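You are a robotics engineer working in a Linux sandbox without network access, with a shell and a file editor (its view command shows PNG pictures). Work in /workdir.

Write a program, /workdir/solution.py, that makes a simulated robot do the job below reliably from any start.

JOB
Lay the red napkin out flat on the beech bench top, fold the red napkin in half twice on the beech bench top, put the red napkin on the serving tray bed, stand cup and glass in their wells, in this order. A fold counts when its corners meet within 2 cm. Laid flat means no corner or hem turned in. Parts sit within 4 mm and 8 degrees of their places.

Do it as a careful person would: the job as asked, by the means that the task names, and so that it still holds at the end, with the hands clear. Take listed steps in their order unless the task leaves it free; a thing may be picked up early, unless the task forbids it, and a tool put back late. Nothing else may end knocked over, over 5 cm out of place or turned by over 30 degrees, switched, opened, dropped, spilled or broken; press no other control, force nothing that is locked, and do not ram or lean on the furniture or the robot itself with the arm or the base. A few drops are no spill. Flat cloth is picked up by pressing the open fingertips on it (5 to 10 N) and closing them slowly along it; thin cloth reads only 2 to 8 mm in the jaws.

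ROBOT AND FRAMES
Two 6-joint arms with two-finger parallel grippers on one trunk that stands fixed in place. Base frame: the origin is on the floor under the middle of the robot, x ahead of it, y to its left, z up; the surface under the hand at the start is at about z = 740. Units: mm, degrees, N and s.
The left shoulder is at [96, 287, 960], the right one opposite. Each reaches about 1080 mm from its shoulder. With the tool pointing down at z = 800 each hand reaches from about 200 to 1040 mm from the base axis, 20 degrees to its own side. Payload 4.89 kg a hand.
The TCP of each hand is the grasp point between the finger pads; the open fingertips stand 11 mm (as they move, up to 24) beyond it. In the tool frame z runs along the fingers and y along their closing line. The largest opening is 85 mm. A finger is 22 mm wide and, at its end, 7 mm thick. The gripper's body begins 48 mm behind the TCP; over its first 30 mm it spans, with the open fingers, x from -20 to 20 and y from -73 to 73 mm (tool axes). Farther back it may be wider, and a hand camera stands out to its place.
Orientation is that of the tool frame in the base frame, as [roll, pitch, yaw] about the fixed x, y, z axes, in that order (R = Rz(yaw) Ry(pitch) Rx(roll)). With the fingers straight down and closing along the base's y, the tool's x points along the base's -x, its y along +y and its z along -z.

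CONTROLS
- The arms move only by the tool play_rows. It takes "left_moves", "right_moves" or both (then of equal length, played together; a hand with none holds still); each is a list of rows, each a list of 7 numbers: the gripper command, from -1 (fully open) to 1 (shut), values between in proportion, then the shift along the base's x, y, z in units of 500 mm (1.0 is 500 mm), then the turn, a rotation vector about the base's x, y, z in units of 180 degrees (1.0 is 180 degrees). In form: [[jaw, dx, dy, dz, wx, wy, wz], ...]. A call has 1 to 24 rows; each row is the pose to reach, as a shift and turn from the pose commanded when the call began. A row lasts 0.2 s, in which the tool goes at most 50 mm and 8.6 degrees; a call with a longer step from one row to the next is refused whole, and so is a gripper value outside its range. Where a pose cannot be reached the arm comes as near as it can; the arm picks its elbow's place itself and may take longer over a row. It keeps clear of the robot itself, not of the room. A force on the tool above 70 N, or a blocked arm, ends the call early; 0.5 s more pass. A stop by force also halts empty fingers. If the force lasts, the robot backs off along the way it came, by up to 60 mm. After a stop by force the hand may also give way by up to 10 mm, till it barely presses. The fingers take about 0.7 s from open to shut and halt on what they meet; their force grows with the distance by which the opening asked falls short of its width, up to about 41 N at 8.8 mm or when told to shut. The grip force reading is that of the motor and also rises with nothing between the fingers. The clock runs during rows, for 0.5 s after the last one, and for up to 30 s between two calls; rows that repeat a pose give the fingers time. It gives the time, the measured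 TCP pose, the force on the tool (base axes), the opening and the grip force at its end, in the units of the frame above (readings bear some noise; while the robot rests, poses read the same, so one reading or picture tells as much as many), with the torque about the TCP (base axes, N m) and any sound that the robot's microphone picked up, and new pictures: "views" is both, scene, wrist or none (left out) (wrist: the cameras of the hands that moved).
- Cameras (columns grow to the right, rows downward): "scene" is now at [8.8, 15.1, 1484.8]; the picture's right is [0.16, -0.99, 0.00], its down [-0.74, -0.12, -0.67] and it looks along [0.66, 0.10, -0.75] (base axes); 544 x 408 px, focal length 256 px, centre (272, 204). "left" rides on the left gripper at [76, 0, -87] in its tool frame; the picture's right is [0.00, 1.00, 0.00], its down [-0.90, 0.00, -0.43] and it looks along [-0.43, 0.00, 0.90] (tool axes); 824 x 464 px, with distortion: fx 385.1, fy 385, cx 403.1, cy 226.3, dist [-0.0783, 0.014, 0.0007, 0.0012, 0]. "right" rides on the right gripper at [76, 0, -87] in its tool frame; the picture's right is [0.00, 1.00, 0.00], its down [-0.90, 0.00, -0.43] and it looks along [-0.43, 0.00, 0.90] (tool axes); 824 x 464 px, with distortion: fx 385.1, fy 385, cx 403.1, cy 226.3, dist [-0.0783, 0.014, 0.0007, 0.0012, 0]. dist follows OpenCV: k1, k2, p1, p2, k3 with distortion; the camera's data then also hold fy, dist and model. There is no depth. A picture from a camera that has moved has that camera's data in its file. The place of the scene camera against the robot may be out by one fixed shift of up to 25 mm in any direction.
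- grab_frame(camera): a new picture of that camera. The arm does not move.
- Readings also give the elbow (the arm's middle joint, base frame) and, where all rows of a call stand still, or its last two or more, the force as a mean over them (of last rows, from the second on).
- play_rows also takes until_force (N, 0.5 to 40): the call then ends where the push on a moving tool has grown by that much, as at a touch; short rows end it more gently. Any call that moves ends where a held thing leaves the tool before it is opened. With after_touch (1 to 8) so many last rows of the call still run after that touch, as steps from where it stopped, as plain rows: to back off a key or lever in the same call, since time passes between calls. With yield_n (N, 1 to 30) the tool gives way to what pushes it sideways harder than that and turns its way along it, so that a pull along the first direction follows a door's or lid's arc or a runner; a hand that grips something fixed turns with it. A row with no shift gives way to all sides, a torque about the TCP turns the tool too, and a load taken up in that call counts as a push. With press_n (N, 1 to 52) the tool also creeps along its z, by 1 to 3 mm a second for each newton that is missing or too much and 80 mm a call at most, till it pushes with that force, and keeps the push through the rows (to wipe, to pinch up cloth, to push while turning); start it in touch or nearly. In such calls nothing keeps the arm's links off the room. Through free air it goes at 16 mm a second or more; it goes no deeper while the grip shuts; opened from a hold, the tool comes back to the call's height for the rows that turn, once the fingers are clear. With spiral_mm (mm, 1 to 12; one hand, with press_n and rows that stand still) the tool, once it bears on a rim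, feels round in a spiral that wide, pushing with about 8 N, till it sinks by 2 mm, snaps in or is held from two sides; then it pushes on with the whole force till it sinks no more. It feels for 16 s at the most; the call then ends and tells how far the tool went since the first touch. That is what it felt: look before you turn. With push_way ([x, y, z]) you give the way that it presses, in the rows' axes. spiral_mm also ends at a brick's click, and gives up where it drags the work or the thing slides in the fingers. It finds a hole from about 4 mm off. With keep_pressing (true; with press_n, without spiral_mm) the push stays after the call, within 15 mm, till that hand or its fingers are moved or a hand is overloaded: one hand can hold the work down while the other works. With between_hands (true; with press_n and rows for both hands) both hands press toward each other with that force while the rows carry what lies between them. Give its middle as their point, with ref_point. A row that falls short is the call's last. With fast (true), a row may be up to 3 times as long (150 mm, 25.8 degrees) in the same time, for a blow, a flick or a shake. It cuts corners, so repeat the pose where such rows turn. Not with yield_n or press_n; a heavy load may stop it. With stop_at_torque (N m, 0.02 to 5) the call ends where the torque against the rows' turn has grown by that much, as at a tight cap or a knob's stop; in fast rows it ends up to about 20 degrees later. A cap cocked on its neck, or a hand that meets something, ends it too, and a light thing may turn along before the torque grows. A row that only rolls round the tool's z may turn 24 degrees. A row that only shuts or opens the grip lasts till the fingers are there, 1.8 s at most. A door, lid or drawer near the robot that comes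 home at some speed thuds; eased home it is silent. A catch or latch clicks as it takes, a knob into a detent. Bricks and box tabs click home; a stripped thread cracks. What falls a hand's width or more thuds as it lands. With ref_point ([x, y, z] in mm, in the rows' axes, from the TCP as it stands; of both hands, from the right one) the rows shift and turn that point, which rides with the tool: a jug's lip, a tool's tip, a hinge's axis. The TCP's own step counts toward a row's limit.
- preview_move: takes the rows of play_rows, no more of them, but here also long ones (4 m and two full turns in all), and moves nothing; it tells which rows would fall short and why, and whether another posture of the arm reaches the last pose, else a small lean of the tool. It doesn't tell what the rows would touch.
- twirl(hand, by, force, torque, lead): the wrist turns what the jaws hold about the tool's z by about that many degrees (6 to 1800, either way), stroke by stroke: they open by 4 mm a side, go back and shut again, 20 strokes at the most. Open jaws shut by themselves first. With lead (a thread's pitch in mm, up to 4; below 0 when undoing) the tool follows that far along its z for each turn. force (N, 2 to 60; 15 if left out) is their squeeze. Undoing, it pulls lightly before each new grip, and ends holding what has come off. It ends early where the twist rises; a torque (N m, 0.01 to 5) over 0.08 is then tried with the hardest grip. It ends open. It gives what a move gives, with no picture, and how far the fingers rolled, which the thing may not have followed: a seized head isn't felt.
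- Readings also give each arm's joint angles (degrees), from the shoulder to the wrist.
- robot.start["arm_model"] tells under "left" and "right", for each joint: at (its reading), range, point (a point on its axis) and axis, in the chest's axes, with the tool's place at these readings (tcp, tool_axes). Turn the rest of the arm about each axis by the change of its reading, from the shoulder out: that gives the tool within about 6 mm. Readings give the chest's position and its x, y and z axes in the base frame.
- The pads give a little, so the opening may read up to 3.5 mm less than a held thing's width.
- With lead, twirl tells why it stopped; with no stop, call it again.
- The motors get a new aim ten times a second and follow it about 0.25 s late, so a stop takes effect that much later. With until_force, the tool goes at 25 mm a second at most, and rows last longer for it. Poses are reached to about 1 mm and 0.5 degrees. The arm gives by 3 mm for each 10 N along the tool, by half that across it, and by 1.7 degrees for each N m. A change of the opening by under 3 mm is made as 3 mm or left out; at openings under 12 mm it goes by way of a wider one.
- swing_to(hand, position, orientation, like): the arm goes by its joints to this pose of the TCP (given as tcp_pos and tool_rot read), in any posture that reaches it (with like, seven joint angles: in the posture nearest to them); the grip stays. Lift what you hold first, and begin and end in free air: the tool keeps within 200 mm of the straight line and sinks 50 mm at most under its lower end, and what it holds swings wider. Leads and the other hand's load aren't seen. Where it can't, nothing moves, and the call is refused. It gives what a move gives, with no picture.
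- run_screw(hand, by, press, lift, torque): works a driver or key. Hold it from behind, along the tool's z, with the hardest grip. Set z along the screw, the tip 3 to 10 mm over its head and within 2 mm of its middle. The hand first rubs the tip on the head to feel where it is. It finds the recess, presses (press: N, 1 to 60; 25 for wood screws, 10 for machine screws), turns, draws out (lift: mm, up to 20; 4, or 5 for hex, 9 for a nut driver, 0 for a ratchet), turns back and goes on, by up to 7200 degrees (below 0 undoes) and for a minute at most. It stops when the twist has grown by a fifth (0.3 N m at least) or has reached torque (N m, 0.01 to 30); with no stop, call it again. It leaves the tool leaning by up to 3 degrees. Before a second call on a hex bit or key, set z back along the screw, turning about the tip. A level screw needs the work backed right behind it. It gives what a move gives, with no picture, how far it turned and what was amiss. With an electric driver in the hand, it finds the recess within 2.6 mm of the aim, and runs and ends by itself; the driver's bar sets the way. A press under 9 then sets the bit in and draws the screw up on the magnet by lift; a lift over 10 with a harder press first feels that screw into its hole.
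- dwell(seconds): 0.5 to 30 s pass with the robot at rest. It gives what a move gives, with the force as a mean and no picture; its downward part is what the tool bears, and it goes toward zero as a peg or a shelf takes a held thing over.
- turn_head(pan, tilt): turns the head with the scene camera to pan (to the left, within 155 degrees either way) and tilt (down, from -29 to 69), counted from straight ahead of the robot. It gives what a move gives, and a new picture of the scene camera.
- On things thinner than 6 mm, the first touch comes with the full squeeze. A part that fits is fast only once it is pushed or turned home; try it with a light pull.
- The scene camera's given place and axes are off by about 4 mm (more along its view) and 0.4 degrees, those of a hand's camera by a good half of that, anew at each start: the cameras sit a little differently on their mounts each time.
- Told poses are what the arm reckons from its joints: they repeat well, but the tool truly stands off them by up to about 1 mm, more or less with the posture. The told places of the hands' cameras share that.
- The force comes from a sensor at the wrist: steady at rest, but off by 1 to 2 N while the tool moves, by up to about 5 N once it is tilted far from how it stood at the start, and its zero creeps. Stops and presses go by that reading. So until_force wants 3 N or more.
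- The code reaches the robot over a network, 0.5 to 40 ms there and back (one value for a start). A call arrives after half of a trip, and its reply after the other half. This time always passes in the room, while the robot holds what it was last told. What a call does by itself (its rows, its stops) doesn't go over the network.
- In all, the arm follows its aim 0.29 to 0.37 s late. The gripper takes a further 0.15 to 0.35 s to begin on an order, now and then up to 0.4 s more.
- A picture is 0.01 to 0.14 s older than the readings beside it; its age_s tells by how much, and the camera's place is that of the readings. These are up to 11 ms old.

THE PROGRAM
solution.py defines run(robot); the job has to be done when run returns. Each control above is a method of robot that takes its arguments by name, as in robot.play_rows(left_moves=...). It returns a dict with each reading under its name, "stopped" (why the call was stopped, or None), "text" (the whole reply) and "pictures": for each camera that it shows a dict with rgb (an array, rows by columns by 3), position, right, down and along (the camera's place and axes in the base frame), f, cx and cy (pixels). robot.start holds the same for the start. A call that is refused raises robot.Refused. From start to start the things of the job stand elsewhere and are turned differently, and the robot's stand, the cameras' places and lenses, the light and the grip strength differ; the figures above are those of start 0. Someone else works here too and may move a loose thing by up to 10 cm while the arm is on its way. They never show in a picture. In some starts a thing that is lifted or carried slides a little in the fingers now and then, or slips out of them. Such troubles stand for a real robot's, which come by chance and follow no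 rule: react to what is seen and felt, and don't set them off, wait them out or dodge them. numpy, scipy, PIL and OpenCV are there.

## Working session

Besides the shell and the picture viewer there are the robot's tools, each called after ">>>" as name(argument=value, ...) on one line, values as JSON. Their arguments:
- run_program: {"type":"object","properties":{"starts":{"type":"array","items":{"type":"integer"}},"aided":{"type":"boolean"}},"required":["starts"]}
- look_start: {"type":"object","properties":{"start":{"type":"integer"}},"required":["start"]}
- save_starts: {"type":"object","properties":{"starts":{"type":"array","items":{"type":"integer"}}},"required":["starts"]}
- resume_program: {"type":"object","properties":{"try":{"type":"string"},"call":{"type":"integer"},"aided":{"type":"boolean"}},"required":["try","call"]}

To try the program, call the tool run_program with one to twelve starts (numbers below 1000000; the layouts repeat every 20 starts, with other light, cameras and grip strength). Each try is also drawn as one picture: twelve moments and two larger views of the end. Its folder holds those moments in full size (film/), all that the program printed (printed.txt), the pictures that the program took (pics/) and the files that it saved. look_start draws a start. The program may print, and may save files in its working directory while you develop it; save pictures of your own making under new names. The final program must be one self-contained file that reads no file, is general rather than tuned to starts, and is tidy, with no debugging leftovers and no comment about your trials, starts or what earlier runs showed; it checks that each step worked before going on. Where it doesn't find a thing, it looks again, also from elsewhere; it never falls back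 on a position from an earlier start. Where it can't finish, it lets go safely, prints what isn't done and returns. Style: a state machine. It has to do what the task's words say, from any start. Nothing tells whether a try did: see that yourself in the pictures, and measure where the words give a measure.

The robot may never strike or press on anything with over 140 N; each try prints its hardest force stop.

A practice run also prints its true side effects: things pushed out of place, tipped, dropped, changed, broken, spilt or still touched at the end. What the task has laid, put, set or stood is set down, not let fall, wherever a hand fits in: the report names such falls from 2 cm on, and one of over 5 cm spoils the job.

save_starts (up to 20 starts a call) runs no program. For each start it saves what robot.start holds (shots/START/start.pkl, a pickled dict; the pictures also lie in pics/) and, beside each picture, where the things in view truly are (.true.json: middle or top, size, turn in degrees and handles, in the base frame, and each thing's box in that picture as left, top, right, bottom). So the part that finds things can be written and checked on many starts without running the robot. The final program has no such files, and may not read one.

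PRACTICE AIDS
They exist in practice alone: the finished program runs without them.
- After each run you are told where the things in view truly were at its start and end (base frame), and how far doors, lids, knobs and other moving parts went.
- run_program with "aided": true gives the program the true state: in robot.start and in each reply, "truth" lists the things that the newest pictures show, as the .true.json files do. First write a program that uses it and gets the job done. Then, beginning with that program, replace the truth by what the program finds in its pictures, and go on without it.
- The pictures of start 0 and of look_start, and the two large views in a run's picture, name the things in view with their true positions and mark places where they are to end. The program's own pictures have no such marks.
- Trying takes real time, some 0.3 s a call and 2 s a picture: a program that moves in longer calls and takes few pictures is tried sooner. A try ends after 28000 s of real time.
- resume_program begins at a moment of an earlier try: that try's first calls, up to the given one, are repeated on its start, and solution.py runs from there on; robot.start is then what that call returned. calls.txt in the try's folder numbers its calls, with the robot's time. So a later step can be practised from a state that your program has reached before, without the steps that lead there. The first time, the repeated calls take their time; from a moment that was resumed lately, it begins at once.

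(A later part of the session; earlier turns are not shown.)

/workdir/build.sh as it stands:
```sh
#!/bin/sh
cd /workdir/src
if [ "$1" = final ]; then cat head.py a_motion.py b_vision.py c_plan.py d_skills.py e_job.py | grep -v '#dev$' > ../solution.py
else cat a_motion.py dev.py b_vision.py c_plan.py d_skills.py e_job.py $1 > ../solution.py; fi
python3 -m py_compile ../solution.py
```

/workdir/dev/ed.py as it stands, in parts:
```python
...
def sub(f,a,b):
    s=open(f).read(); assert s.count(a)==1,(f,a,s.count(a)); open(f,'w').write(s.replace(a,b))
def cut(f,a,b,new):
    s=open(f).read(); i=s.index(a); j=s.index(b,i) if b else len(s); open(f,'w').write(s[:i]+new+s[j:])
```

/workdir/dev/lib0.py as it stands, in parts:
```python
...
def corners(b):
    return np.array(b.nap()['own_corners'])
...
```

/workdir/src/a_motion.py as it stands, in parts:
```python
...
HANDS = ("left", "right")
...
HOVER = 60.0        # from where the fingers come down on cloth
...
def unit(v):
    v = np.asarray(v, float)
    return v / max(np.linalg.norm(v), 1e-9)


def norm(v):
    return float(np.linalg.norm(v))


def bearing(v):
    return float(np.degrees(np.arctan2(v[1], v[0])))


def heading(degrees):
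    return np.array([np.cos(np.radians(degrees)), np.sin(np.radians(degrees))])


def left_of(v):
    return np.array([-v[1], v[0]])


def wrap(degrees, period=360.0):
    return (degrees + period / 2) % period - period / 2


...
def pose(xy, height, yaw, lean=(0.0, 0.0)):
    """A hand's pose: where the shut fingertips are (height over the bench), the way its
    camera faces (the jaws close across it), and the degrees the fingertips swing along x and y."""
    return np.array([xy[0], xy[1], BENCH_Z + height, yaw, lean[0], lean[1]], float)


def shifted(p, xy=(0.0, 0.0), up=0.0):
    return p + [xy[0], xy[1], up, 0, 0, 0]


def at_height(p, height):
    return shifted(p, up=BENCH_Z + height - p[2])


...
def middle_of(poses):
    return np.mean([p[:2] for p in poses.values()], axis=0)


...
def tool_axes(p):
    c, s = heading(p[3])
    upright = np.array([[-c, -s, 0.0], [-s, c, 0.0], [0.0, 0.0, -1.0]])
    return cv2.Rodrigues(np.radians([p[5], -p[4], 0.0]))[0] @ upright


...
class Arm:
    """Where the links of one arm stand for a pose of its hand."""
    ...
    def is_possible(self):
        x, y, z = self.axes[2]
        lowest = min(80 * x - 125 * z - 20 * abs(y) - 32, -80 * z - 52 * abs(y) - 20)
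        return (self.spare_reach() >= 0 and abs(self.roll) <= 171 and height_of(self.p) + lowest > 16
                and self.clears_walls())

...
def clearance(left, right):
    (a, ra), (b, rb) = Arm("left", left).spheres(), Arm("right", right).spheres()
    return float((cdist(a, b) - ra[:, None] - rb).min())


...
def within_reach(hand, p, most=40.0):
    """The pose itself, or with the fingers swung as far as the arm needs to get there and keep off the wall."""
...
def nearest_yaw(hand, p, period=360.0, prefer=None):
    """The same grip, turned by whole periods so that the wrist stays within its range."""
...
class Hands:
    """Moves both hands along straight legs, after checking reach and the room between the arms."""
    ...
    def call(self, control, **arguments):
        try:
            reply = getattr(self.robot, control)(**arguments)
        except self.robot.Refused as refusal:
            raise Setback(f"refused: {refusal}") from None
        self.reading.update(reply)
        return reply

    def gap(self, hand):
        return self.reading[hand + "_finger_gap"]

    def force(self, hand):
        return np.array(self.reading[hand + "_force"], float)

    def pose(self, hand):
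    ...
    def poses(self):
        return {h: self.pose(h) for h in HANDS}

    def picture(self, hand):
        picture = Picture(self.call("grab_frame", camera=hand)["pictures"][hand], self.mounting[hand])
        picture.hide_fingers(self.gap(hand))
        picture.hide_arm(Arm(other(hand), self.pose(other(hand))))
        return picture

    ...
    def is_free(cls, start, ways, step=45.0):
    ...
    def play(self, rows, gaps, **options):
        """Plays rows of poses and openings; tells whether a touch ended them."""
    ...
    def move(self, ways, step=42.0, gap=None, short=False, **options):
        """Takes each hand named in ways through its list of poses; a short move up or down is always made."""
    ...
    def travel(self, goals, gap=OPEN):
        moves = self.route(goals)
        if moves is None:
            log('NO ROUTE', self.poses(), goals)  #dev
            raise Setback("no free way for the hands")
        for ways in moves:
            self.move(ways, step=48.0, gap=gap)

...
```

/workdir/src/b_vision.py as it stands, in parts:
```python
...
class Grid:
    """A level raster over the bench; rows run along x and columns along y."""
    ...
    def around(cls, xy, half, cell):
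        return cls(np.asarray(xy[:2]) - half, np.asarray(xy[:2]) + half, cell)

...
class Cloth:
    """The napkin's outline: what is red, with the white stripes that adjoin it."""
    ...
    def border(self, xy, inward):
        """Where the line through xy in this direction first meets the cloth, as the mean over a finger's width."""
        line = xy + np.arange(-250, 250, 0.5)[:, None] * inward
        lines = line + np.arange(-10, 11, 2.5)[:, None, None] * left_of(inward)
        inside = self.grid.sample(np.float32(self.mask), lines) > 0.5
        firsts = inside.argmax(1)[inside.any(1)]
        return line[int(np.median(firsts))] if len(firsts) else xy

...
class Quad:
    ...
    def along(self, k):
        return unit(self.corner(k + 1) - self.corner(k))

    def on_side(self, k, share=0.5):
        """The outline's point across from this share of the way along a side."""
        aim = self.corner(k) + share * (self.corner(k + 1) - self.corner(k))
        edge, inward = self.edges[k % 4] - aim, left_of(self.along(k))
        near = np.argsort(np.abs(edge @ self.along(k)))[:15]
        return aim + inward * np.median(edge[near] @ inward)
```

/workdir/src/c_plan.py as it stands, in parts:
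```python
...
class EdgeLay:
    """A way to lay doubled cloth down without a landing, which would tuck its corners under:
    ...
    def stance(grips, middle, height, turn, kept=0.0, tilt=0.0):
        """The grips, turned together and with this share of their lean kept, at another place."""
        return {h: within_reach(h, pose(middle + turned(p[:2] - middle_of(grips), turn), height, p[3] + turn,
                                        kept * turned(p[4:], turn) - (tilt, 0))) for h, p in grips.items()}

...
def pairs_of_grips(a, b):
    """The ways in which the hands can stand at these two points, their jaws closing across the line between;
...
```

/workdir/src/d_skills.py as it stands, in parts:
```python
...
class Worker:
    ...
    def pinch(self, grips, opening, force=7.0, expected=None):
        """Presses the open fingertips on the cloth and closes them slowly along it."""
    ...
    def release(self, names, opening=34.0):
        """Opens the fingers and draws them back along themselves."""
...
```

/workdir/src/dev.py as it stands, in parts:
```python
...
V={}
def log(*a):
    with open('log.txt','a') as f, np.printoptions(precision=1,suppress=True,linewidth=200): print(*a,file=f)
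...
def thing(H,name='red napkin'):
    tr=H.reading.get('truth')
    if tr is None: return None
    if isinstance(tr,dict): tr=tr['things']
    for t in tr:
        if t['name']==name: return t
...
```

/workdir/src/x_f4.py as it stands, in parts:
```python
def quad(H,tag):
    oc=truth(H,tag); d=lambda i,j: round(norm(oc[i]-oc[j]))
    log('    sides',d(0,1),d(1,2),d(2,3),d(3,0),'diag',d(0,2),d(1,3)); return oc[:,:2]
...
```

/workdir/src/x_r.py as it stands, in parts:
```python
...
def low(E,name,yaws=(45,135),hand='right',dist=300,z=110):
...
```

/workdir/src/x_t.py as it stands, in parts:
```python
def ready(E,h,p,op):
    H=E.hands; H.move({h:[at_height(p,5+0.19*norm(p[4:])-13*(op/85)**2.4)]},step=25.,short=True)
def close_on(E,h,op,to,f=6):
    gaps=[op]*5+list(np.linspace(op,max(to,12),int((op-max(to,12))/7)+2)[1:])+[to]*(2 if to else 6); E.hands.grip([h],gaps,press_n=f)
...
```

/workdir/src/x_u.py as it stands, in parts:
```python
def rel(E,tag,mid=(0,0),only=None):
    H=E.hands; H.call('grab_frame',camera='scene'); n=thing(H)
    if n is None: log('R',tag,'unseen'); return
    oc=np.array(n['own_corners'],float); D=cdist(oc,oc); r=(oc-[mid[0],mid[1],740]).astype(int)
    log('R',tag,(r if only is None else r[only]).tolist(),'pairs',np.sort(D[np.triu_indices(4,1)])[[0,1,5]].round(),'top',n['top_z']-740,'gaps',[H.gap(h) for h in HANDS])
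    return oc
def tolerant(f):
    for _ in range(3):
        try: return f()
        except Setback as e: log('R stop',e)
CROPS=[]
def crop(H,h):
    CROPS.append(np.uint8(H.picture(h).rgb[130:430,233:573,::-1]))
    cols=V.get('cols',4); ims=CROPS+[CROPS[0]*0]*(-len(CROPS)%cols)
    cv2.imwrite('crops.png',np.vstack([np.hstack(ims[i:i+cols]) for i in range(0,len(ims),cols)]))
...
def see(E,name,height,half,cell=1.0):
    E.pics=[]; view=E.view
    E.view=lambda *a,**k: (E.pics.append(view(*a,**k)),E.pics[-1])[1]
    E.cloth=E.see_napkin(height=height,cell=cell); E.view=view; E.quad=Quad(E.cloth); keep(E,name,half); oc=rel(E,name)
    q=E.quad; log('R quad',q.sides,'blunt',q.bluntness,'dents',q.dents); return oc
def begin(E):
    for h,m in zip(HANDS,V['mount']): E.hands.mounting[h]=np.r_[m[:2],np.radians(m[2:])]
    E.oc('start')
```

```bash
cd /workdir; cat src/x_r.py src/x_u.py src/x_t.py; cat dev/st.py dev/rr.sh dev/cs.py dev/ed.py; ls dev
```

```text
class Exp(Job):
    def setup(self, low, high, tray):
        b=Bench.__new__(Bench); b.low,b.high=np.array(low,float),np.array(high,float); Arm.walls=b.high
        self.layout=Layout(b,Tray(tray[:2],tray[2]),())
    def oc(self,tag,quiet=False):
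        H=self.hands; H.call('grab_frame',camera='scene'); n=thing(H)
        if n is None: log('Q',tag,'unseen'); return None
        oc=np.array(n['own_corners'],float); d=lambda i,j: round(norm(oc[i]-oc[j]))
        if not quiet: log('Q',tag,'t',H.reading['time_s'],(oc-[0,0,740]).astype(int).tolist(),'sides',d(0,1),d(1,2),d(2,3),d(3,0),'diag',d(0,2),d(1,3),'top',n['top_z']-740,'open',n['lies_open'])
        self.napkin_xy=np.array(n['centre'][:2],float); return oc[:,:2]
    def shot(self,name,xy=None,height=380,half=220,px=520):
        xy=self.napkin_xy if xy is None else xy
        g=Grid.around(xy,half,2*half/px); m=Map([self.view(xy,height)],g,2.)
        im=np.dstack([np.exp(m.mix(np.float32(v)))-6 for v in np.eye(3)[::-1]]).clip(0,255).astype(np.uint8)
        cv2.imwrite(name+'.png',im[::-1,::-1])
    def pull(self,a,b,force,hold,press=10,most=40,stride=5):
        hands=self.hands
        for grips in pairs_of_grips(a,b):
            hover={h:at_height(p,HOVER) for h,p in grips.items()}
            if hands.route(hover) is None: continue
            hands.travel(hover,gap=0.0)
            hands.move({h:[at_height(p,4)] for h,p in grips.items()},step=25.0)
            hands.grip(HANDS,[0]*5,press_n=press)
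            w=unit(grips['left'][:2]-grips['right'][:2]); out=[]
            for k in range(most//stride):
                hands.move({h:[shifted(p,SIDE[h]*w*stride/2)] for h,p in hands.poses().items()},step=2.5,press_n=press)
                f=(hands.force('right')[:2]-hands.force('left')[:2])@w/2; out.append(float(round(f,1)))
                if f>force: break
            log('pulled',out,round(norm(hands.pose('left')[:2]-hands.pose('right')[:2])-norm(a-b))); self.oc('held')
            if hold: hands.call('dwell',seconds=hold)
            hands.move({h:[at_height(p,HOVER)] for h,p in hands.poses().items()})
            return self.oc('free')
        log('no grips')
def run(robot):
    V.update(variant()); E=Exp(robot); E.setup(*V.get('layout',[(435,-295),(1225,895),(673,481,253)]))
    try: experiment(E,E.hands)
    except Setback as e: log('SETBACK',e,'END')
    pass
def stretch(E,a,b,amount,press=4):
    H=E.hands
    for grips in pairs_of_grips(a,b):
        hover={h:at_height(p,HOVER) for h,p in grips.items()}
        if H.route(hover) is None: continue
        H.travel(hover,gap=0.0); H.move({h:[at_height(p,4)] for h,p in grips.items()},step=25.0)
        H.grip(HANDS,[0]*5,press_n=press); w=unit(grips['left'][:2]-grips['right'][:2])
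        H.move({h:[shifted(p,SIDE[h]*w*amount/2)] for h,p in H.poses().items()},step=2.0,press_n=press)
        log('stretch',round(amount),'F',((H.force('right')[:2]-H.force('left')[:2])@w/2).round(1)); E.oc('held')
        H.move({h:[at_height(p,HOVER)] for h,p in H.poses().items()}); return
def low(E,name,yaws=(45,135),hand='right',dist=300,z=110):
    H=E.hands; ims=[]
    for yaw in yaws:
        p=nearest_yaw(hand,looking_down(E.napkin_xy-dist*heading(yaw),z,yaw,-35))
        try: H.travel({hand:p})
        except Setback: continue
        ims.append(np.uint8(H.picture(hand).rgb[:340,:,::-1])[::-1,::-1])
    if ims: cv2.imwrite(name+'.png',np.vstack(ims))
def rel(E,tag,mid=(0,0),only=None):
    H=E.hands; H.call('grab_frame',camera='scene'); n=thing(H)
    if n is None: log('R',tag,'unseen'); return
    oc=np.array(n['own_corners'],float); D=cdist(oc,oc); r=(oc-[mid[0],mid[1],740]).astype(int)
    log('R',tag,(r if only is None else r[only]).tolist(),'pairs',np.sort(D[np.triu_indices(4,1)])[[0,1,5]].round(),'top',n['top_z']-740,'gaps',[H.gap(h) for h in HANDS])
    return oc
def tolerant(f):
    for _ in range(3):
        try: return f()
        except Setback as e: log('R stop',e)
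CROPS=[]
def crop(H,h):
    CROPS.append(np.uint8(H.picture(h).rgb[130:430,233:573,::-1]))
    cols=V.get('cols',4); ims=CROPS+[CROPS[0]*0]*(-len(CROPS)%cols)
    cv2.imwrite('crops.png',np.vstack([np.hstack(ims[i:i+cols]) for i in range(0,len(ims),cols)]))
def keep(E,name,half,px=500):
    g=Grid.around(E.cloth.centre,half,2*half/px); m=Map(E.pics,g,3.)
    im=np.dstack([np.exp(m.mix(np.float32(v)))-6 for v in np.eye(3)[::-1]]).clip(0,255).astype(np.uint8); cv2.imwrite(name+'.png',im[::-1,::-1][:px,:px])
def see(E,name,height,half,cell=1.0):
    E.pics=[]; view=E.view
    E.view=lambda *a,**k: (E.pics.append(view(*a,**k)),E.pics[-1])[1]
    E.cloth=E.see_napkin(height=height,cell=cell); E.view=view; E.quad=Quad(E.cloth); keep(E,name,half); oc=rel(E,name)
    q=E.quad; log('R quad',q.sides,'blunt',q.bluntness,'dents',q.dents); return oc
def begin(E):
    for h,m in zip(HANDS,V['mount']): E.hands.mounting[h]=np.r_[m[:2],np.radians(m[2:])]
    E.oc('start')
def ready(E,h,p,op):
    H=E.hands; H.move({h:[at_height(p,5+0.19*norm(p[4:])-13*(op/85)**2.4)]},step=25.,short=True)
def close_on(E,h,op,to,f=6):
    gaps=[op]*5+list(np.linspace(op,max(to,12),int((op-max(to,12))/7)+2)[1:])+[to]*(2 if to else 6); E.hands.grip([h],gaps,press_n=f)
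def scoop_poses(h,edge,n,side,a,gap,d,end):
    c,s=heading(a); P=lambda x,z: nearest_yaw(h,pose(edge+x*n,z,bearing(n)+side,a*n))
    x,z=d+gap/2*c,(gap/2+7)*s+1
    return [P(x-90*s,z+90*c),P(x,z),P(*end)]
def take_edge(E,tip,u,v,ids):
    H=E.hands; op,to,ll=V.get('op',60),V.get('to',32),V.get('ll',32); edge=tip+(V.get('side',8)+op/2)*u
    L=nearest_yaw('left',pose(edge+V.get('D',40)*v,0,bearing(v),-ll*v)); gap=V.get('gap',44)
    w=scoop_poses('right',edge,v,90,V.get('a',45),gap,V.get('d',6),V.get('end',(24,20)))
    H.travel({'left':at_height(L,HOVER),'right':w[0]},gap=op); ready(E,'left',L,op); close_on(E,'left',op,to,V.get('f',6)); H.holding['left']='napkin'
    rel(E,'arched',tip,ids); crop(H,'left')
    H.move({'right':[w[1]]},step=15.,gap=gap,short=True); crop(H,'right')
    gaps=list(np.linspace(gap,12,5)[1:])+[0]*4; ts=np.clip(np.arange(8)/4,0,1)
    H.play({'right':[w[1]+t*(w[2]-w[1]) for t in ts]},{'right':gaps}); crop(H,'right'); H.holding.update(right='napkin',left=None)
    p=H.pose('left'); back=lambda d: p-np.r_[d*tool_axes(p)[:,2],0,0,0]
    tolerant(lambda: H.move({'left':[back(4)]*2+[back(90)]},gap=to+16,short=True,step=25)); rel(E,'gripped',tip,ids); crop(H,'right')
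def fold2(E,oc):
    H=E.hands; order=np.argsort(oc[:,1]); ids=order[2:]; tip,goal=oc[ids,:2].mean(0),oc[order[:2],:2].mean(0)
    u=unit(goal-tip); v=left_of(u)
    take_edge(E,tip,u,v,ids)
    a,b=np.array(V['spine'],float); op=V.get('ops',40); ends,ins=V.get('ends',18),V.get('ins',12)
    S=nearest_yaw('left',pose(a+ends*u-ins*v,0,bearing(u)))
    H.travel({'left':at_height(S,100)},gap=85); c=Cloth([H.picture('left')],E.layout.bench,Grid.around(a,70,1.),4)
    a2=a+u*((c.border(a-35*v,u)-a)@u)+v*((c.border(a+30*u,-v)-a)@v); log('R spine moved',a2-a)
    S=nearest_yaw('left',pose(a2+ends*u-ins*v,0,bearing(u),V.get('tilt',-5)*v))
    H.move({'left':[at_height(S,40)]},gap=op); ready(E,'left',S,op); crop(H,'left'); close_on(E,'left',op,0); H.holding['left']='napkin'; crop(H,'left'); now=rel(E,'both',tip,ids)
    b=b+now[order[:2],:2].mean(0)-goal; goal=now[order[:2],:2].mean(0); P=H.poses(); b2=V.get('b',40); aside=V.get('side',8)+V.get('op',60)/2
    last={'right':pose(goal+V.get('land',22)*v-aside*u,V.get('zr',14),P['right'][3]-180,b2*v),'left':pose(b-ends*u-ins*v,V.get('zl',12),P['left'][3]+V.get('yaw',180))}
    ways={h:[] for h in HANDS}
    for t,z,r in V.get('arc',[(0.08,35,0.03),(0.25,90,0.25),(0.48,150,0.5),(0.7,110,0.75),(0.92,45,0.97),(1,0,1)]):
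        for h in HANDS:
            p=P[h]+r*(last[h]-P[h]); p[:3]=P[h][:3]+t*(last[h][:3]-P[h][:3]); p[2]=max(p[2],740+z); ways[h].append(p)
    log('R free',Hands.is_free(P,ways),[(round(clearance(l,r)),Arm('left',l).is_possible(),Arm('right',r).is_possible()) for l,r in zip(ways['left'],ways['right'])])
    if min(clearance(l,r) for l,r in zip(ways['left'],ways['right']))<5: return
    H.move({h:w[:3] for h,w in ways.items()},step=25,short=True); rel(E,'top',goal)
    H.move({h:w[3:5] for h,w in ways.items()},step=25,short=True); rel(E,'near',goal); crop(H,'right')
    H.move({h:w[5:] for h,w in ways.items()},step=12,short=True); rel(E,'down',goal); crop(H,'right'); crop(H,'left')
    R=H.poses(); H.holding={h:None for h in HANDS}
    tolerant(lambda: H.play({'right':[shifted(R['right'],up=z) for z in (1,3,4,4)],'left':[shifted(R['left'],up=4)]*4},{'right':[14]*4,'left':[30]*4}))
    tolerant(lambda: H.move({'right':[shifted(R['right'],-25*v,8),shifted(R['right'],-45*v,70)],'left':[shifted(R['left'],up=40),shifted(R['left'],up=90)]},step=12,short=True))
    rel(E,'off',goal); crop(H,'right'); see(E,'f2',320,150); CROPS.append(cv2.resize(cv2.imread('f2.png'),(340,340))[20:320]); crop(H,'left')
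def experiment(E,H):
    begin(E); fold2(E,rel(E,'f1'))
from q import queue
S5=dict(layout=[[382,-346],[1170,850],[686.6,371.6,264]],line=[[609.1,-16.7],[431.1,-16.3]])
def Q(base,*vs): queue([{**base,**v} for v in vs])
S5['mount']=[[-1.9,0.8,0.2,0.3],[0.1,-1.0,0.0,0.1]]
S5['spine']=[[615,151],[618,-205]]
#!/bin/sh
# rr.sh first last : result lines of resumed runs
for i in $(seq $1 $2); do for d in /workdir/runs/$(printf %03d $i)_start*; do echo "== $(basename $d) $(head -1 $d/log.txt | sed 's/.layout.: \[\[[^]]*\], \[[^]]*\], \[[^]]*\]\],\?//; s/.line.: \[\[[^]]*\], \[[^]]*\]\],\?//' | cut -c9-200)"; grep "^R\|SETBACK\|^clear" $d/log.txt | cut -c1-220; done; done
import cv2,numpy as np,sys,glob
ims=[cv2.imread(glob.glob('/workdir/runs/%03d_start*/crops.png'%int(r))[0]) for r in sys.argv[1:]]
im=np.vstack(ims); cv2.imwrite('/workdir/dev/m.png',cv2.resize(im,None,fx=0.8,fy=0.8,interpolation=cv2.INTER_AREA))
import os
os.chdir('/workdir/src')
def sub(f,a,b):
    s=open(f).read(); assert s.count(a)==1,(f,a,s.count(a)); open(f,'w').write(s.replace(a,b))
def cut(f,a,b,new):
    s=open(f).read(); i=s.index(a); j=s.index(b,i) if b else len(s); open(f,'w').write(s[:i]+new+s[j:])
a.txt
b.txt
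cat.py
cr.py
cs.py
dm.py
e1.py
e10.py
e11.py
e2.py
e3.py
e4.py
e5.py
e6.py
e7.py
e8.py
e9.py
ed.py
geo.py
hp.py
lg.sh
lib0.py
m.png
m1.png
m2.png
mont.py
nap.png
o1.txt
o2.txt
pm.py
pp.py
q
q.py
rr.sh
scene0.png
scene1.png
sm.py
sn.py
st.py
t1.py
t10.py
t11.py
t12.py
t2.py
t3.py
t4.py
t5.py
t6.py
t7.py
t8.py
t9.py
vt.py
```

```bash
cd /workdir; cat > src/x_v.py <<'EOF'
def free_corner(E,h,near,inward):
    c=Cloth([E.hands.picture(h)],E.layout.bench,Grid.around(near,90,1.),1.)
    X=np.array([1.,0.]); side=c.border(near+(45,0),inward); hem=c.border(side+25*inward,X); side=c.border(hem+(22,0),inward)
    return np.array([hem[0],side[1]])
def fold1(E):
    H=E.hands; oc=see(E,'flat',430,240,1.5); quad=E.quad
    k=int(np.argmax([left_of(quad.along(k))[0] for k in range(4)])); along,inward=quad.along(k),left_of(quad.along(k))
    side,inset,op=V.get('side1',42),V.get('inset1',12),V.get('op1',40)
    points=[quad.on_side(k,s)+inset*inward for s in (side/quad.sides[k],1-side/quad.sides[k])]
    grips=pairs_of_grips(*points)[0]; log('R grips',grips)
    held=[int(np.argmin(np.linalg.norm(oc[:,:2]-grips[h][:2],axis=1))) for h in HANDS]
    free=[int(np.argmax(np.linalg.norm(oc[:,:2]-oc[i,:2],axis=1))) for i in held[::-1]]
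    def diff(tag):
        H.call('grab_frame',camera='scene'); n=thing(H)
        if n is None: return
        o=np.array(n['own_corners'],float); log('R',tag,'free',(o[free]-[0,0,740]).round().tolist(),'held-free',(o[held]-o[free]).round().tolist(),'held-hand',[(o[i]-H.pose(h)[:3]).round().tolist() for i,h in zip(held,HANDS)],'top',n['top_z']-740)
    E.pinch(grips,op); diff('pinched')
    edge=E.layout.bench.low[0]; xh=max(edge+45,490); yc=V.get('yc',-26); first=middle_of(grips); turn=wrap(90-bearing(grips['left'][:2]-grips['right'][:2]))
    st=lambda x,z: EdgeLay.stance(grips,np.array([x,yc]),z,turn)
    go=lambda ss,step: H.move({h:[s[h] for s in ss] for h in HANDS},step=step)
    go([EdgeLay.stance(grips,first,100,0),st(edge-25,385)],35); H.call('dwell',seconds=1.0); diff('hang')
    go([st(edge-25,200),st(xh+V.get('fw',295),110)],25); diff('drawn')
    go([st(xh+200,140),st(xh+100,110)],25); diff('top')
    inw={'left':np.array([0,-1.]),'right':np.array([0,1.])}
    c={h:free_corner(E,h,np.array([xh,yc])-177*inw[h],inw[h]) for h in HANDS}; log('R seen',c); crop(H,'left'); crop(H,'right')
    at=lambda h,dx,z: within_reach(h,pose(c[h]+(dx,0)+V.get('ly',side)*inw[h],z,grips[h][3]+turn))
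    H.move({h:[at(h,55,60)] for h in HANDS},step=20); diff('low')
    c={h:free_corner(E,h,c[h],inw[h]) for h in HANDS}; log('R seen',c); crop(H,'left'); crop(H,'right')
    lx=V.get('lx',16)
    H.move({h:[at(h,lx+5,28),at(h,lx,V.get('lz',9))] for h in HANDS},step=12); diff('down'); crop(H,'left'); crop(H,'right')
    tolerant(lambda: E.release(HANDS,op)); diff('off'); crop(H,'left'); crop(H,'right')
    oc=see(E,'f1',380,200); CROPS.append(cv2.resize(cv2.imread('flat.png'),(340,300))); CROPS.append(cv2.resize(cv2.imread('f1.png'),(340,300))); cv2.imwrite('crops.png',np.vstack([np.hstack(CROPS[i:i+4]) for i in range(0,12,4)]))
    log('R corners',E.quad.corners.round().tolist()); return oc
def experiment(E,H):
    begin(E); fold1(E)
EOF
./build.sh "x_r.py x_u.py x_t.py x_v.py"; cd dev; python3 -c "from st import *; Q(S5, dict())"; ls q | tail -3
```

```text
000.todo
```

>>> resume_program(try="072_start5", call=112, aided=true)

```text
start 5: the program crashed; ended at 280 s after 42 calls; force stops 0; side effects: none; picture: runs/092_start5/film.png
truly, at the start (base frame, mm): red napkin middle [772.0, -211.0, 748.0], its own corners [[718.0, -84.0, 741.0], [820.0, -265.0, 754.0], [783.0, -164.0, 754.0], [899.0, -204.0, 749.0]], 36% lying open; beech bench top top [780.0, 250.0, 740.0], turned 90.0 degrees; serving tray bed top [693.0, 411.0, 746.0], turned 174.0 degrees; serving tray middle [689.0, 369.0, 747.0], turned 174.0 degrees; orange demitasse cup middle [476.0, -78.0, 767.0], turned -5.0 degrees; small water glass middle [536.0, -266.0, 778.0], turned 125.0 degrees; almond cookie box middle [485.0, -420.0, 759.0], turned -3.0 degrees; sugar cube box middle [608.0, -470.0, 755.0], turned -87.0 degrees; shipping label middle [725.0, -475.0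, 815.0], turned -90.0 degrees; ground coffee pack middle [485.0, -515.0, 760.0], turned 2.0 degrees
truly, at the end (base frame, mm): red napkin middle [589.0, -22.0, 743.0], its own corners [[517.0, 160.0, 741.0], [500.0, 153.0, 743.0], [488.0, -188.0, 741.0], [511.0, -187.0, 743.0]], 51% lying open; beech bench top top [780.0, 250.0, 740.0], turned 90.0 degrees; serving tray bed top [693.0, 411.0, 746.0], turned 174.0 degrees; serving tray middle [689.0, 369.0, 747.0], turned 174.0 degrees; orange demitasse cup middle [433.0, 457.0, 767.0], turned 34.0 degrees; small water glass middle [441.0, 614.0, 778.0], turned -174.0 degrees; almond cookie box middle [485.0, -420.0, 759.0], turned -3.0 degrees; shipping label middle [725.0, -475.0, 815.0], turned -90.0 degrees; sugar cube box middle [608.0, -470.0, 755.0], turned -87.0 degrees
Traceback (most recent call last):
  File "solution.py", line 1760, in run
    try: experiment(E,E.hands)
         ~~~~~~~~~~^^^^^^^^^^^
  File "solution.py", line 1887, in experiment
    begin(E); fold1(E)
              ~~~~~^^^
  File "solution.py", line 1884, in fold1
    oc=see(E,'f1',380,200); CROPS.append(cv2.resize(cv2.imread('flat.png'),(340,300))); CROPS.append(cv2.resize(cv2.imread('f1.png'),(340,300))); cv2.imwrite('crops.png',np.vstack([np.hstack(CROPS[i:i+4]) for i in range(0,12,4)]))
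                                                                                                                                                                          ~~~~~~~~~^^^^^^^^^^^^^^^^^^^^^^^^^^^^^^^^^^^^^^^^^^^^^^^^^^
ValueError: all the input array dimensions except for the concatenation axis must match exactly, but along dimension 1, the array at index 0 has size 1360 and the array at index 2 has size 680
```

```bash
cd /workdir; dev/rr.sh 92 92; python3 dev/cs.py 92
```

```text
== 092_start5 {  'mount': [[-1.9, 0.8, 0.2, 0.3], [0.1, -1.0, 0.0, 0.1]], 'spine': [[615, 151], [618, -205]]}
R flat [[764, 156, 1], [408, 150, 1], [411, -200, 2], [764, -191, 1]] pairs [347. 350. 501.] top 9.0 gaps [85.2, 85.2]
R quad [352.3 350.  345.2 356.1] blunt [5.1 1.8 3.4 3.8] dents [ 5.4  1.  11.2 14.2]
R grips {'left': array([427.6, 110. , 740. , -89.7,   0. ,  -0. ]), 'right': array([ 429.1, -158.3,  740. ,   90.3,    0. ,    0. ])}
R pinched free [[750.0, 156.0, 1.0], [749.0, -190.0, 1.0]] held-free [[-340.0, -14.0, 7.0], [-342.0, -2.0, 0.0]] held-hand [[-18.0, 32.0, 7.0], [-21.0, -33.0, -0.0]] top 16.0
R hang free [[386.0, 150.0, 56.0], [361.0, -187.0, 51.0]] held-free [[-46.0, -8.0, 333.0], [-22.0, -10.0, 332.0]] held-hand [[-17.0, 33.0, 7.0], [-19.0, -37.0, 0.0]] top 396.0
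R drawn free [[518.0, 160.0, 3.0], [510.0, -187.0, 2.0]] held-free [[252.0, -18.0, 113.0], [255.0, -8.0, 108.0]] held-hand [[-15.0, 34.0, 6.0], [-20.0, -35.0, 0.0]] top 123.0
R top free [[518.0, 160.0, 3.0], [510.0, -187.0, 2.0]] held-free [[56.0, -18.0, 114.0], [57.0, -5.0, 108.0]] held-hand [[-15.0, 34.0, 7.0], [-23.0, -32.0, 0.0]] top 124.0
R seen {'left': array([514., 158.]), 'right': array([ 513., -191.])}
R low free [[518.0, 160.0, 3.0], [510.0, -187.0, 2.0]] held-free [[36.0, -10.0, 64.0], [32.0, 13.0, 58.0]] held-hand [[-16.0, 34.0, 7.0], [-26.0, -25.0, -0.0]] top 74.0
R seen {'left': array([515., 157.]), 'right': array([ 512., -191.])}
R down free [[517.0, 159.0, 1.0], [511.0, -186.0, 4.0]] held-free [[-3.0, -11.0, 17.0], [-8.0, 13.0, 3.0]] held-hand [[-17.0, 33.0, 8.0], [-25.0, -24.0, -2.0]] top 27.0
R off free [[517.0, 160.0, 1.0], [511.0, -187.0, 3.0]] held-free [[-17.0, -7.0, 2.0], [-23.0, -1.0, -2.0]] held-hand [[-31.0, 39.0, -96.0], [-41.0, -39.0, -98.0]] top 19.0
R f1 [[517, 160, 1], [500, 153, 3], [488, -188, 1], [511, -187, 3]] pairs [ 18.  23. 349.] top 19.0 gaps [85.2, 85.2]
R quad [350.9 166.9 361.1 173.3] blunt [2.9 0.4 1.6 3.3] dents [ 7.6  4.6 -1.4  9.7]
```

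View /workdir/dev/m.png

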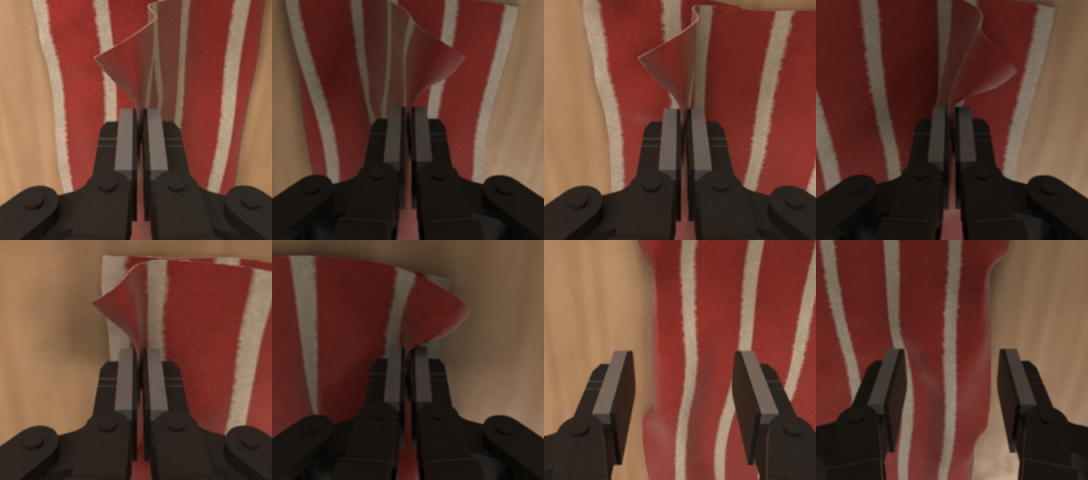

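View /workdir/runs/092_start5/f1.png

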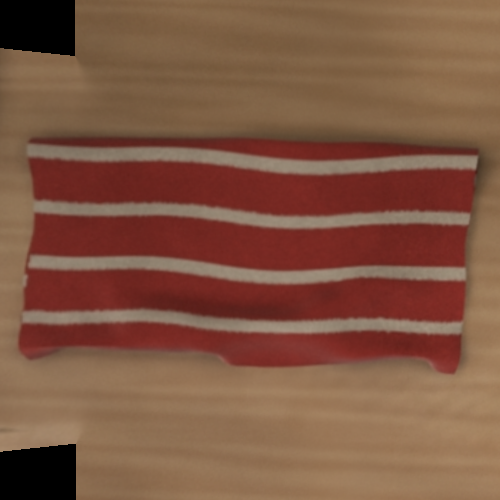

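```bash
cd /workdir; cat > src/x_w.py <<'EOF'
def end_marks(E,h,near,u,v,inside=(30,30)):
    """corner of the outline near this point: u, v point inward along the two sides"""
    c=Cloth([E.hands.picture(h)],E.layout.bench,Grid.around(near,90,1.),3.)
    a=c.border(near+inside[0]*v,u); b=c.border(a+inside[1]*u,v); a=c.border(b+inside[0]*v,u)
    return a+v*((b-a)@v)
def take_edge(E,tip,u,v,ids):
    H=E.hands; op,to,ll=V.get('op',70),V.get('to',42),V.get('ll',32); edge=tip+(V.get('side',8)+op/2)*u
    L=nearest_yaw('left',pose(edge+V.get('D',44)*v,0,bearing(v),-ll*v)); gap=V.get('gap',32); a=V.get('a',58); d=V.get('d',12)
    c,s=heading(a); P=lambda x,z: nearest_yaw('right',pose(edge+x*v,z,bearing(v)+90,a*v)); z=(gap/2+7)*s+V.get('dz',1); x=gap/2*c
    H.travel({'left':at_height(L,HOVER),'right':P(x-100,130)},gap=op); ready(E,'left',L,op); close_on(E,'left',op,to,V.get('f',6)); H.holding['left']='napkin'
    rel(E,'arched',tip,ids); crop(H,'left')
    H.move({'right':[P(x-30,z+15),P(x-14,z)]},step=25.,gap=gap,short=True); crop(H,'right')
    H.move({'right':[P(x+d,z)]},step=8.,gap=gap,short=True); crop(H,'right'); log('R clear',clearance(*H.poses().values()),H.force('right'))
    gaps=list(np.linspace(gap,12,4)[1:])+[0]*5; ts=np.array([.2,.4,.6,.6,.8,1,1,1]); first,last=P(x+d,z),P(d+V.get('dx',1),7*s+V.get('rise',9))
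    H.play({'right':[first+t*(last-first) for t in ts]},{'right':gaps}); crop(H,'right'); H.holding.update(right='napkin',left=None)
    p=H.pose('left'); back=lambda d: p-np.r_[d*tool_axes(p)[:,2],0,0,0]
    tolerant(lambda: H.move({'left':[back(4)]*2+[back(90)]},gap=to+16,short=True,step=25)); rel(E,'gripped',tip,ids); crop(H,'right'); crop(H,'left')
def fold2(E,oc):
    H=E.hands; order=np.argsort(oc[:,1]); ids=order[2:]; tip,goal=oc[ids,:2].mean(0),oc[order[:2],:2].mean(0)
    u=unit(goal-tip); v=left_of(u); q=E.quad; a,b=[q.corners[np.argmax(q.corners@(v+w*u))] for w in (-1,1)]
    take_edge(E,tip,u,v,ids)
    if H.gap('right')<1.9 or V.get('only'): return
    op=V.get('ops',44); ends,ins=V.get('ends',18),V.get('ins',12)
    S=nearest_yaw('left',pose(a+ends*u-ins*v,0,bearing(u)))
    H.travel({'left':at_height(S,100)},gap=85); a2=end_marks(E,'left',a,u,-v); log('R spine moved',a2-a)
    S=nearest_yaw('left',pose(a2+ends*u-ins*v,0,bearing(u),V.get('tilt',0)*v))
    H.move({'left':[at_height(S,40)]},gap=op); ready(E,'left',S,op); crop(H,'left'); close_on(E,'left',op,0); H.holding['left']='napkin'; crop(H,'left'); now=rel(E,'both',tip,ids)
    b=b+now[order[:2],:2].mean(0)-goal; goal=now[order[:2],:2].mean(0); P=H.poses(); b2=V.get('b',45); aside=V.get('side',8)+V.get('op',70)/2
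    last={'right':pose(goal+V.get('land',14)*v-aside*u,V.get('zr',14),P['right'][3]-180,b2*v),'left':pose(b-ends*u-ins*v,V.get('zl',14),P['left'][3]+V.get('yaw',180))}
    ways={h:[] for h in HANDS}
    for t,z,r in V.get('arc',[(0.08,35,0.03),(0.25,90,0.25),(0.48,150,0.5),(0.7,110,0.75),(0.92,45,0.97),(1,0,1)]):
        for h in HANDS:
            p=P[h]+r*(last[h]-P[h]); p[:3]=P[h][:3]+t*(last[h][:3]-P[h][:3]); p[2]=max(p[2],740+z); ways[h].append(p)
    log('R free',Hands.is_free(P,ways),[(round(clearance(l,r)),Arm('left',l).is_possible(),Arm('right',r).is_possible()) for l,r in zip(ways['left'],ways['right'])])
    if min(clearance(l,r) for l,r in zip(ways['left'],ways['right']))<5: return
    H.move({h:w[:3] for h,w in ways.items()},step=25,short=True); rel(E,'top',goal)
    H.move({h:w[3:5] for h,w in ways.items()},step=25,short=True); rel(E,'near',goal); crop(H,'right'); crop(H,'left')
    H.move({h:w[5:] for h,w in ways.items()},step=12,short=True); rel(E,'down',goal); crop(H,'right'); crop(H,'left')
    R=H.poses(); H.holding={h:None for h in HANDS}
    tolerant(lambda: H.play({'right':[shifted(R['right'],up=z) for z in (1,3,4,4)],'left':[shifted(R['left'],up=4)]*4},{'right':[14]*4,'left':[30]*4}))
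    tolerant(lambda: H.move({'right':[shifted(R['right'],-25*v,8),shifted(R['right'],-45*v,70)],'left':[shifted(R['left'],up=40),shifted(R['left'],up=90)]},step=12,short=True))
    rel(E,'off',goal); see(E,'f2',320,150); CROPS.append(cv2.resize(cv2.imread('f2.png'),(340,340))[20:320]); crop(H,'left')
def experiment(E,H):
    begin(E); oc=fold1(E) if V.get('f1',1) else see(E,'f1',380,200)
    CROPS.append(cv2.resize(cv2.imread('f1.png'),(340,340))[20:320]); fold2(E,oc)
EOF
python3 - <<'EOF'
s=open('/workdir/src/x_v.py').read()
s=s.replace("; crop(H,'left'); crop(H,'right')","")
i=s.index("; CROPS.append"); j=s.index("\n",i); s=s[:i]+s[j:]
s=s.replace("V.get('lx',16)","V.get('lx',35)").replace("V.get('ly',side)","V.get('ly',side-3)").replace("at(h,55,60)","at(h,70,60)")
open('/workdir/src/x_v.py','w').write(s)
EOF
./build.sh "x_r.py x_u.py x_t.py x_v.py x_w.py"; cd dev; python3 -c "from st import *; Q(S5, dict())"
```

```text
(no output)
```

>>> resume_program(try="072_start5", call=112, aided=true)

```text
start 5: the program ran to its end; ended at 323 s after 58 calls; force stops 0; side effects: et napkin is still touched; picture: runs/093_start5/film.png
truly, at the start (base frame, mm): red napkin middle [772.0, -211.0, 748.0], its own corners [[718.0, -84.0, 741.0], [820.0, -265.0, 754.0], [783.0, -164.0, 754.0], [899.0, -204.0, 749.0]], 36% lying open; beech bench top top [780.0, 250.0, 740.0], turned 90.0 degrees; serving tray bed top [693.0, 411.0, 746.0], turned 174.0 degrees; serving tray middle [689.0, 369.0, 747.0], turned 174.0 degrees; orange demitasse cup middle [476.0, -78.0, 767.0], turned -5.0 degrees; small water glass middle [536.0, -266.0, 778.0], turned 125.0 degrees; almond cookie box middle [485.0, -420.0, 759.0], turned -3.0 degrees; sugar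 cube box middle [608.0, -470.0, 755.0], turned -87.0 degrees; shipping label middle [725.0, -475.0, 815.0], turned -90.0 degrees; ground coffee pack middle [485.0, -515.0, 760.0], turned 2.0 degrees
truly, at the end (base frame, mm): red napkin middle [579.0, -34.0, 765.0], its own corners [[512.0, 30.0, 894.0], [518.0, 44.0, 840.0], [484.0, -173.0, 741.0], [508.0, -176.0, 743.0]], 35% lying open; beech bench top top [780.0, 250.0, 740.0], turned 90.0 degrees; serving tray bed top [693.0, 411.0, 746.0], turned 174.0 degrees; serving tray middle [689.0, 369.0, 747.0], turned 174.0 degrees; small water glass middle [441.0, 614.0, 778.0], turned -174.0 degrees
```

```bash
cd /workdir; dev/rr.sh 93 93 | tail -n +10; python3 dev/cs.py 93
```

```text
R low free [[516.0, 159.0, 3.0], [510.0, -189.0, 2.0]] held-free [[54.0, -6.0, 63.0], [49.0, 6.0, 57.0]] held-hand [[-13.0, 35.0, 6.0], [-24.0, -30.0, -0.0]] top 75.0
R seen {'left': array([512., 156.]), 'right': array([ 513., -193.])}
R down free [[513.0, 158.0, 3.0], [510.0, -189.0, 4.0]] held-free [[20.0, -6.0, 12.0], [11.0, 15.0, 5.0]] held-hand [[-13.0, 35.0, 6.0], [-27.0, -20.0, -1.0]] top 27.0
R off free [[513.0, 158.0, 1.0], [510.0, -189.0, 3.0]] held-free [[19.0, -2.0, 3.0], [-21.0, 1.0, -2.0]] held-hand [[-14.0, 39.0, -95.0], [-59.0, -34.0, -99.0]] top 19.0
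R f1 [[513, 158, 1], [532, 156, 4], [489, -188, 1], [510, -189, 3]] pairs [ 19.  21. 347.] top 19.0 gaps [85.2, 85.2]
R quad [360.1 171.  361.1 162. ] blunt [12.3  0.6  1.5  0.2] dents [10.1  4.8 -2.7 13. ]
R corners [[513.0, 168.0], [498.0, -192.0], [668.0, -209.0], [674.0, 152.0]]
R arched [[16, -2, 2], [-6, -8, 14]] pairs [ 24.  27. 331.] top 31.0 gaps [42.3, 70.5]
R clear 25.3925260538101 [0.1 0.8 1.2]
R gripped [[9, 0, 4], [-5, -11, 24]] pairs [ 24.  27. 333.] top 24.0 gaps [58.5, 2.7]
R spine moved [-1.9  2.1]
R both [[19, 2, 14], [-5, -11, 24]] pairs [ 24.  30. 336.] top 24.0 gaps [4.5, 2.7]
R free False [(54, True, np.False_), (74, True, True), (78, True, True), (77, True, True), (60, True, True), (63, True, np.False_)]
SETBACK stopped: stopped in row 13 (left hand): the held thing left the tool; the commanded pose is now the measured one END
```

View /workdir/dev/m.png

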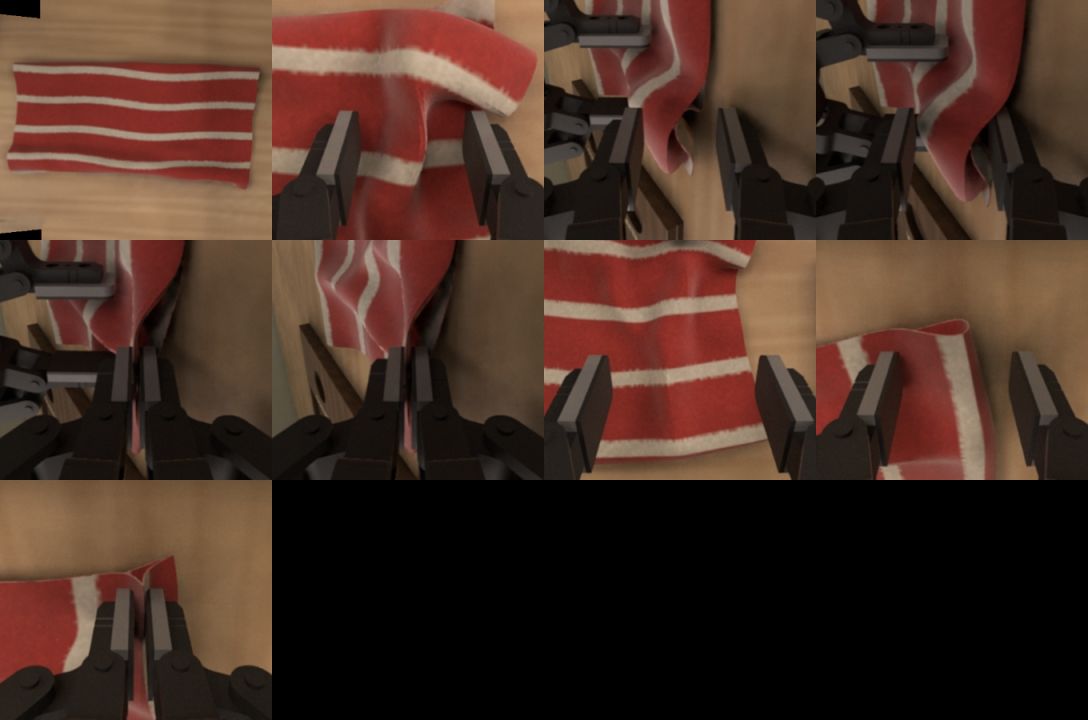

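```bash
cd /workdir; python3 - <<'EOF'
import sys; sys.path.insert(0,'/workdir/dev')
from ed import *
cut('x_v.py',"    go([st(edge-25,200)","    oc=see(E,'f1'","""    go([st(edge-25,200),st(xh+271,110)],25)
    go([st(xh+185,130)],25); diff('top')
    inw={'left':np.array([0,-1.]),'right':np.array([0,1.])}
    c={h:free_corner(E,h,np.array([xh,yc])-177*inw[h],inw[h]) for h in HANDS}; log('R seen',c)
    at=lambda h,dx,z: within_reach(h,pose(c[h]+(dx,0)+V.get('ly',side-2)*inw[h],z,grips[h][3]+turn)); n=V.get('n',12)
    H.move({h:[at(h,135+n,135),at(h,55+n,55)] for h in HANDS},step=20); diff('low')
    log('R seen',{h:free_corner(E,h,c[h],inw[h]) for h in HANDS})
    H.move({h:[at(h,V.get('lx',30),V.get('lz',14))] for h in HANDS},step=12); diff('down'); crop(H,'left'); crop(H,'right')
    H.holding={h:None for h in HANDS}; P=H.poses(); o=V.get('o1',30)
    tolerant(lambda: H.play({h:[P[h]]*4+[shifted(P[h],up=20),shifted(P[h],up=45)] for h in HANDS},{h:[12,20,o,o,o,o] for h in HANDS})); diff('off'); crop(H,'left'); crop(H,'right')
""")
sub('x_w.py',"H.move({'left':[at_height(S,40)]},gap=op);","H.move({'left':[at_height(S,40)]},gap=op); H.move({'right':[shifted(H.pose('right'),V.get('give',14)*v)]},short=True);")
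sub('x_w.py',"p[2]=max(p[2],740+z); ways","p[2]=max(p[2],740+z); p[:2]-=(h=='left')*V.get('slack',20)*min(1,4*r*(1-r)*2)*v; ways")
sub('x_w.py',"'left':pose(b-ends*u-ins*v,","'left':pose(b-ends*u-V.get('lands',24)*v,")
sub('x_w.py',"; crop(H,'right')\n    H.move({'right':[P(x+d,z)]}","\n    H.move({'right':[P(x+d,z)]}")
EOF
./build.sh "x_r.py x_u.py x_t.py x_v.py x_w.py"; cd dev; python3 -c "from st import *; Q(S5, dict(cols=5))"
```

```text
(no output)
```

>>> resume_program(try="072_start5", call=112, aided=true)

```text
start 5: the program ran to its end; ended at 334 s after 76 calls; force stops 0; side effects: none; picture: runs/094_start5/film.png
truly, at the start (base frame, mm): red napkin middle [772.0, -211.0, 748.0], its own corners [[718.0, -84.0, 741.0], [820.0, -265.0, 754.0], [783.0, -164.0, 754.0], [899.0, -204.0, 749.0]], 36% lying open; beech bench top top [780.0, 250.0, 740.0], turned 90.0 degrees; serving tray bed top [693.0, 411.0, 746.0], turned 174.0 degrees; serving tray middle [689.0, 369.0, 747.0], turned 174.0 degrees; orange demitasse cup middle [476.0, -78.0, 767.0], turned -5.0 degrees; small water glass middle [536.0, -266.0, 778.0], turned 125.0 degrees; almond cookie box middle [485.0, -420.0, 759.0], turned -3.0 degrees; sugar cube box middle [608.0, -470.0, 755.0], turned -87.0 degrees; shipping label middle [725.0, -475.0, 815.0], turned -90.0 degrees; ground coffee pack middle [485.0, -515.0, 760.0], turned 2.0 degrees
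truly, at the end (base frame, mm): red napkin middle [582.0, -107.0, 747.0], its own corners [[534.0, -61.0, 768.0], [517.0, -181.0, 766.0], [498.0, -178.0, 743.0], [492.0, -177.0, 742.0]], 23% lying open; beech bench top top [780.0, 250.0, 740.0], turned 90.0 degrees; serving tray bed top [693.0, 411.0, 746.0], turned 174.0 degrees; serving tray middle [689.0, 369.0, 747.0], turned 174.0 degrees; orange demitasse cup middle [433.0, 457.0, 767.0], turned 34.0 degrees; small water glass middle [441.0, 614.0, 778.0], turned -174.0 degrees; almond cookie box middle [485.0, -420.0, 759.0], turned -3.0 degrees; sugar cube box middle [608.0, -470.0, 755.0], turned -87.0 degrees; shipping label middle [725.0, -475.0, 815.0], turned -90.0 degrees
```

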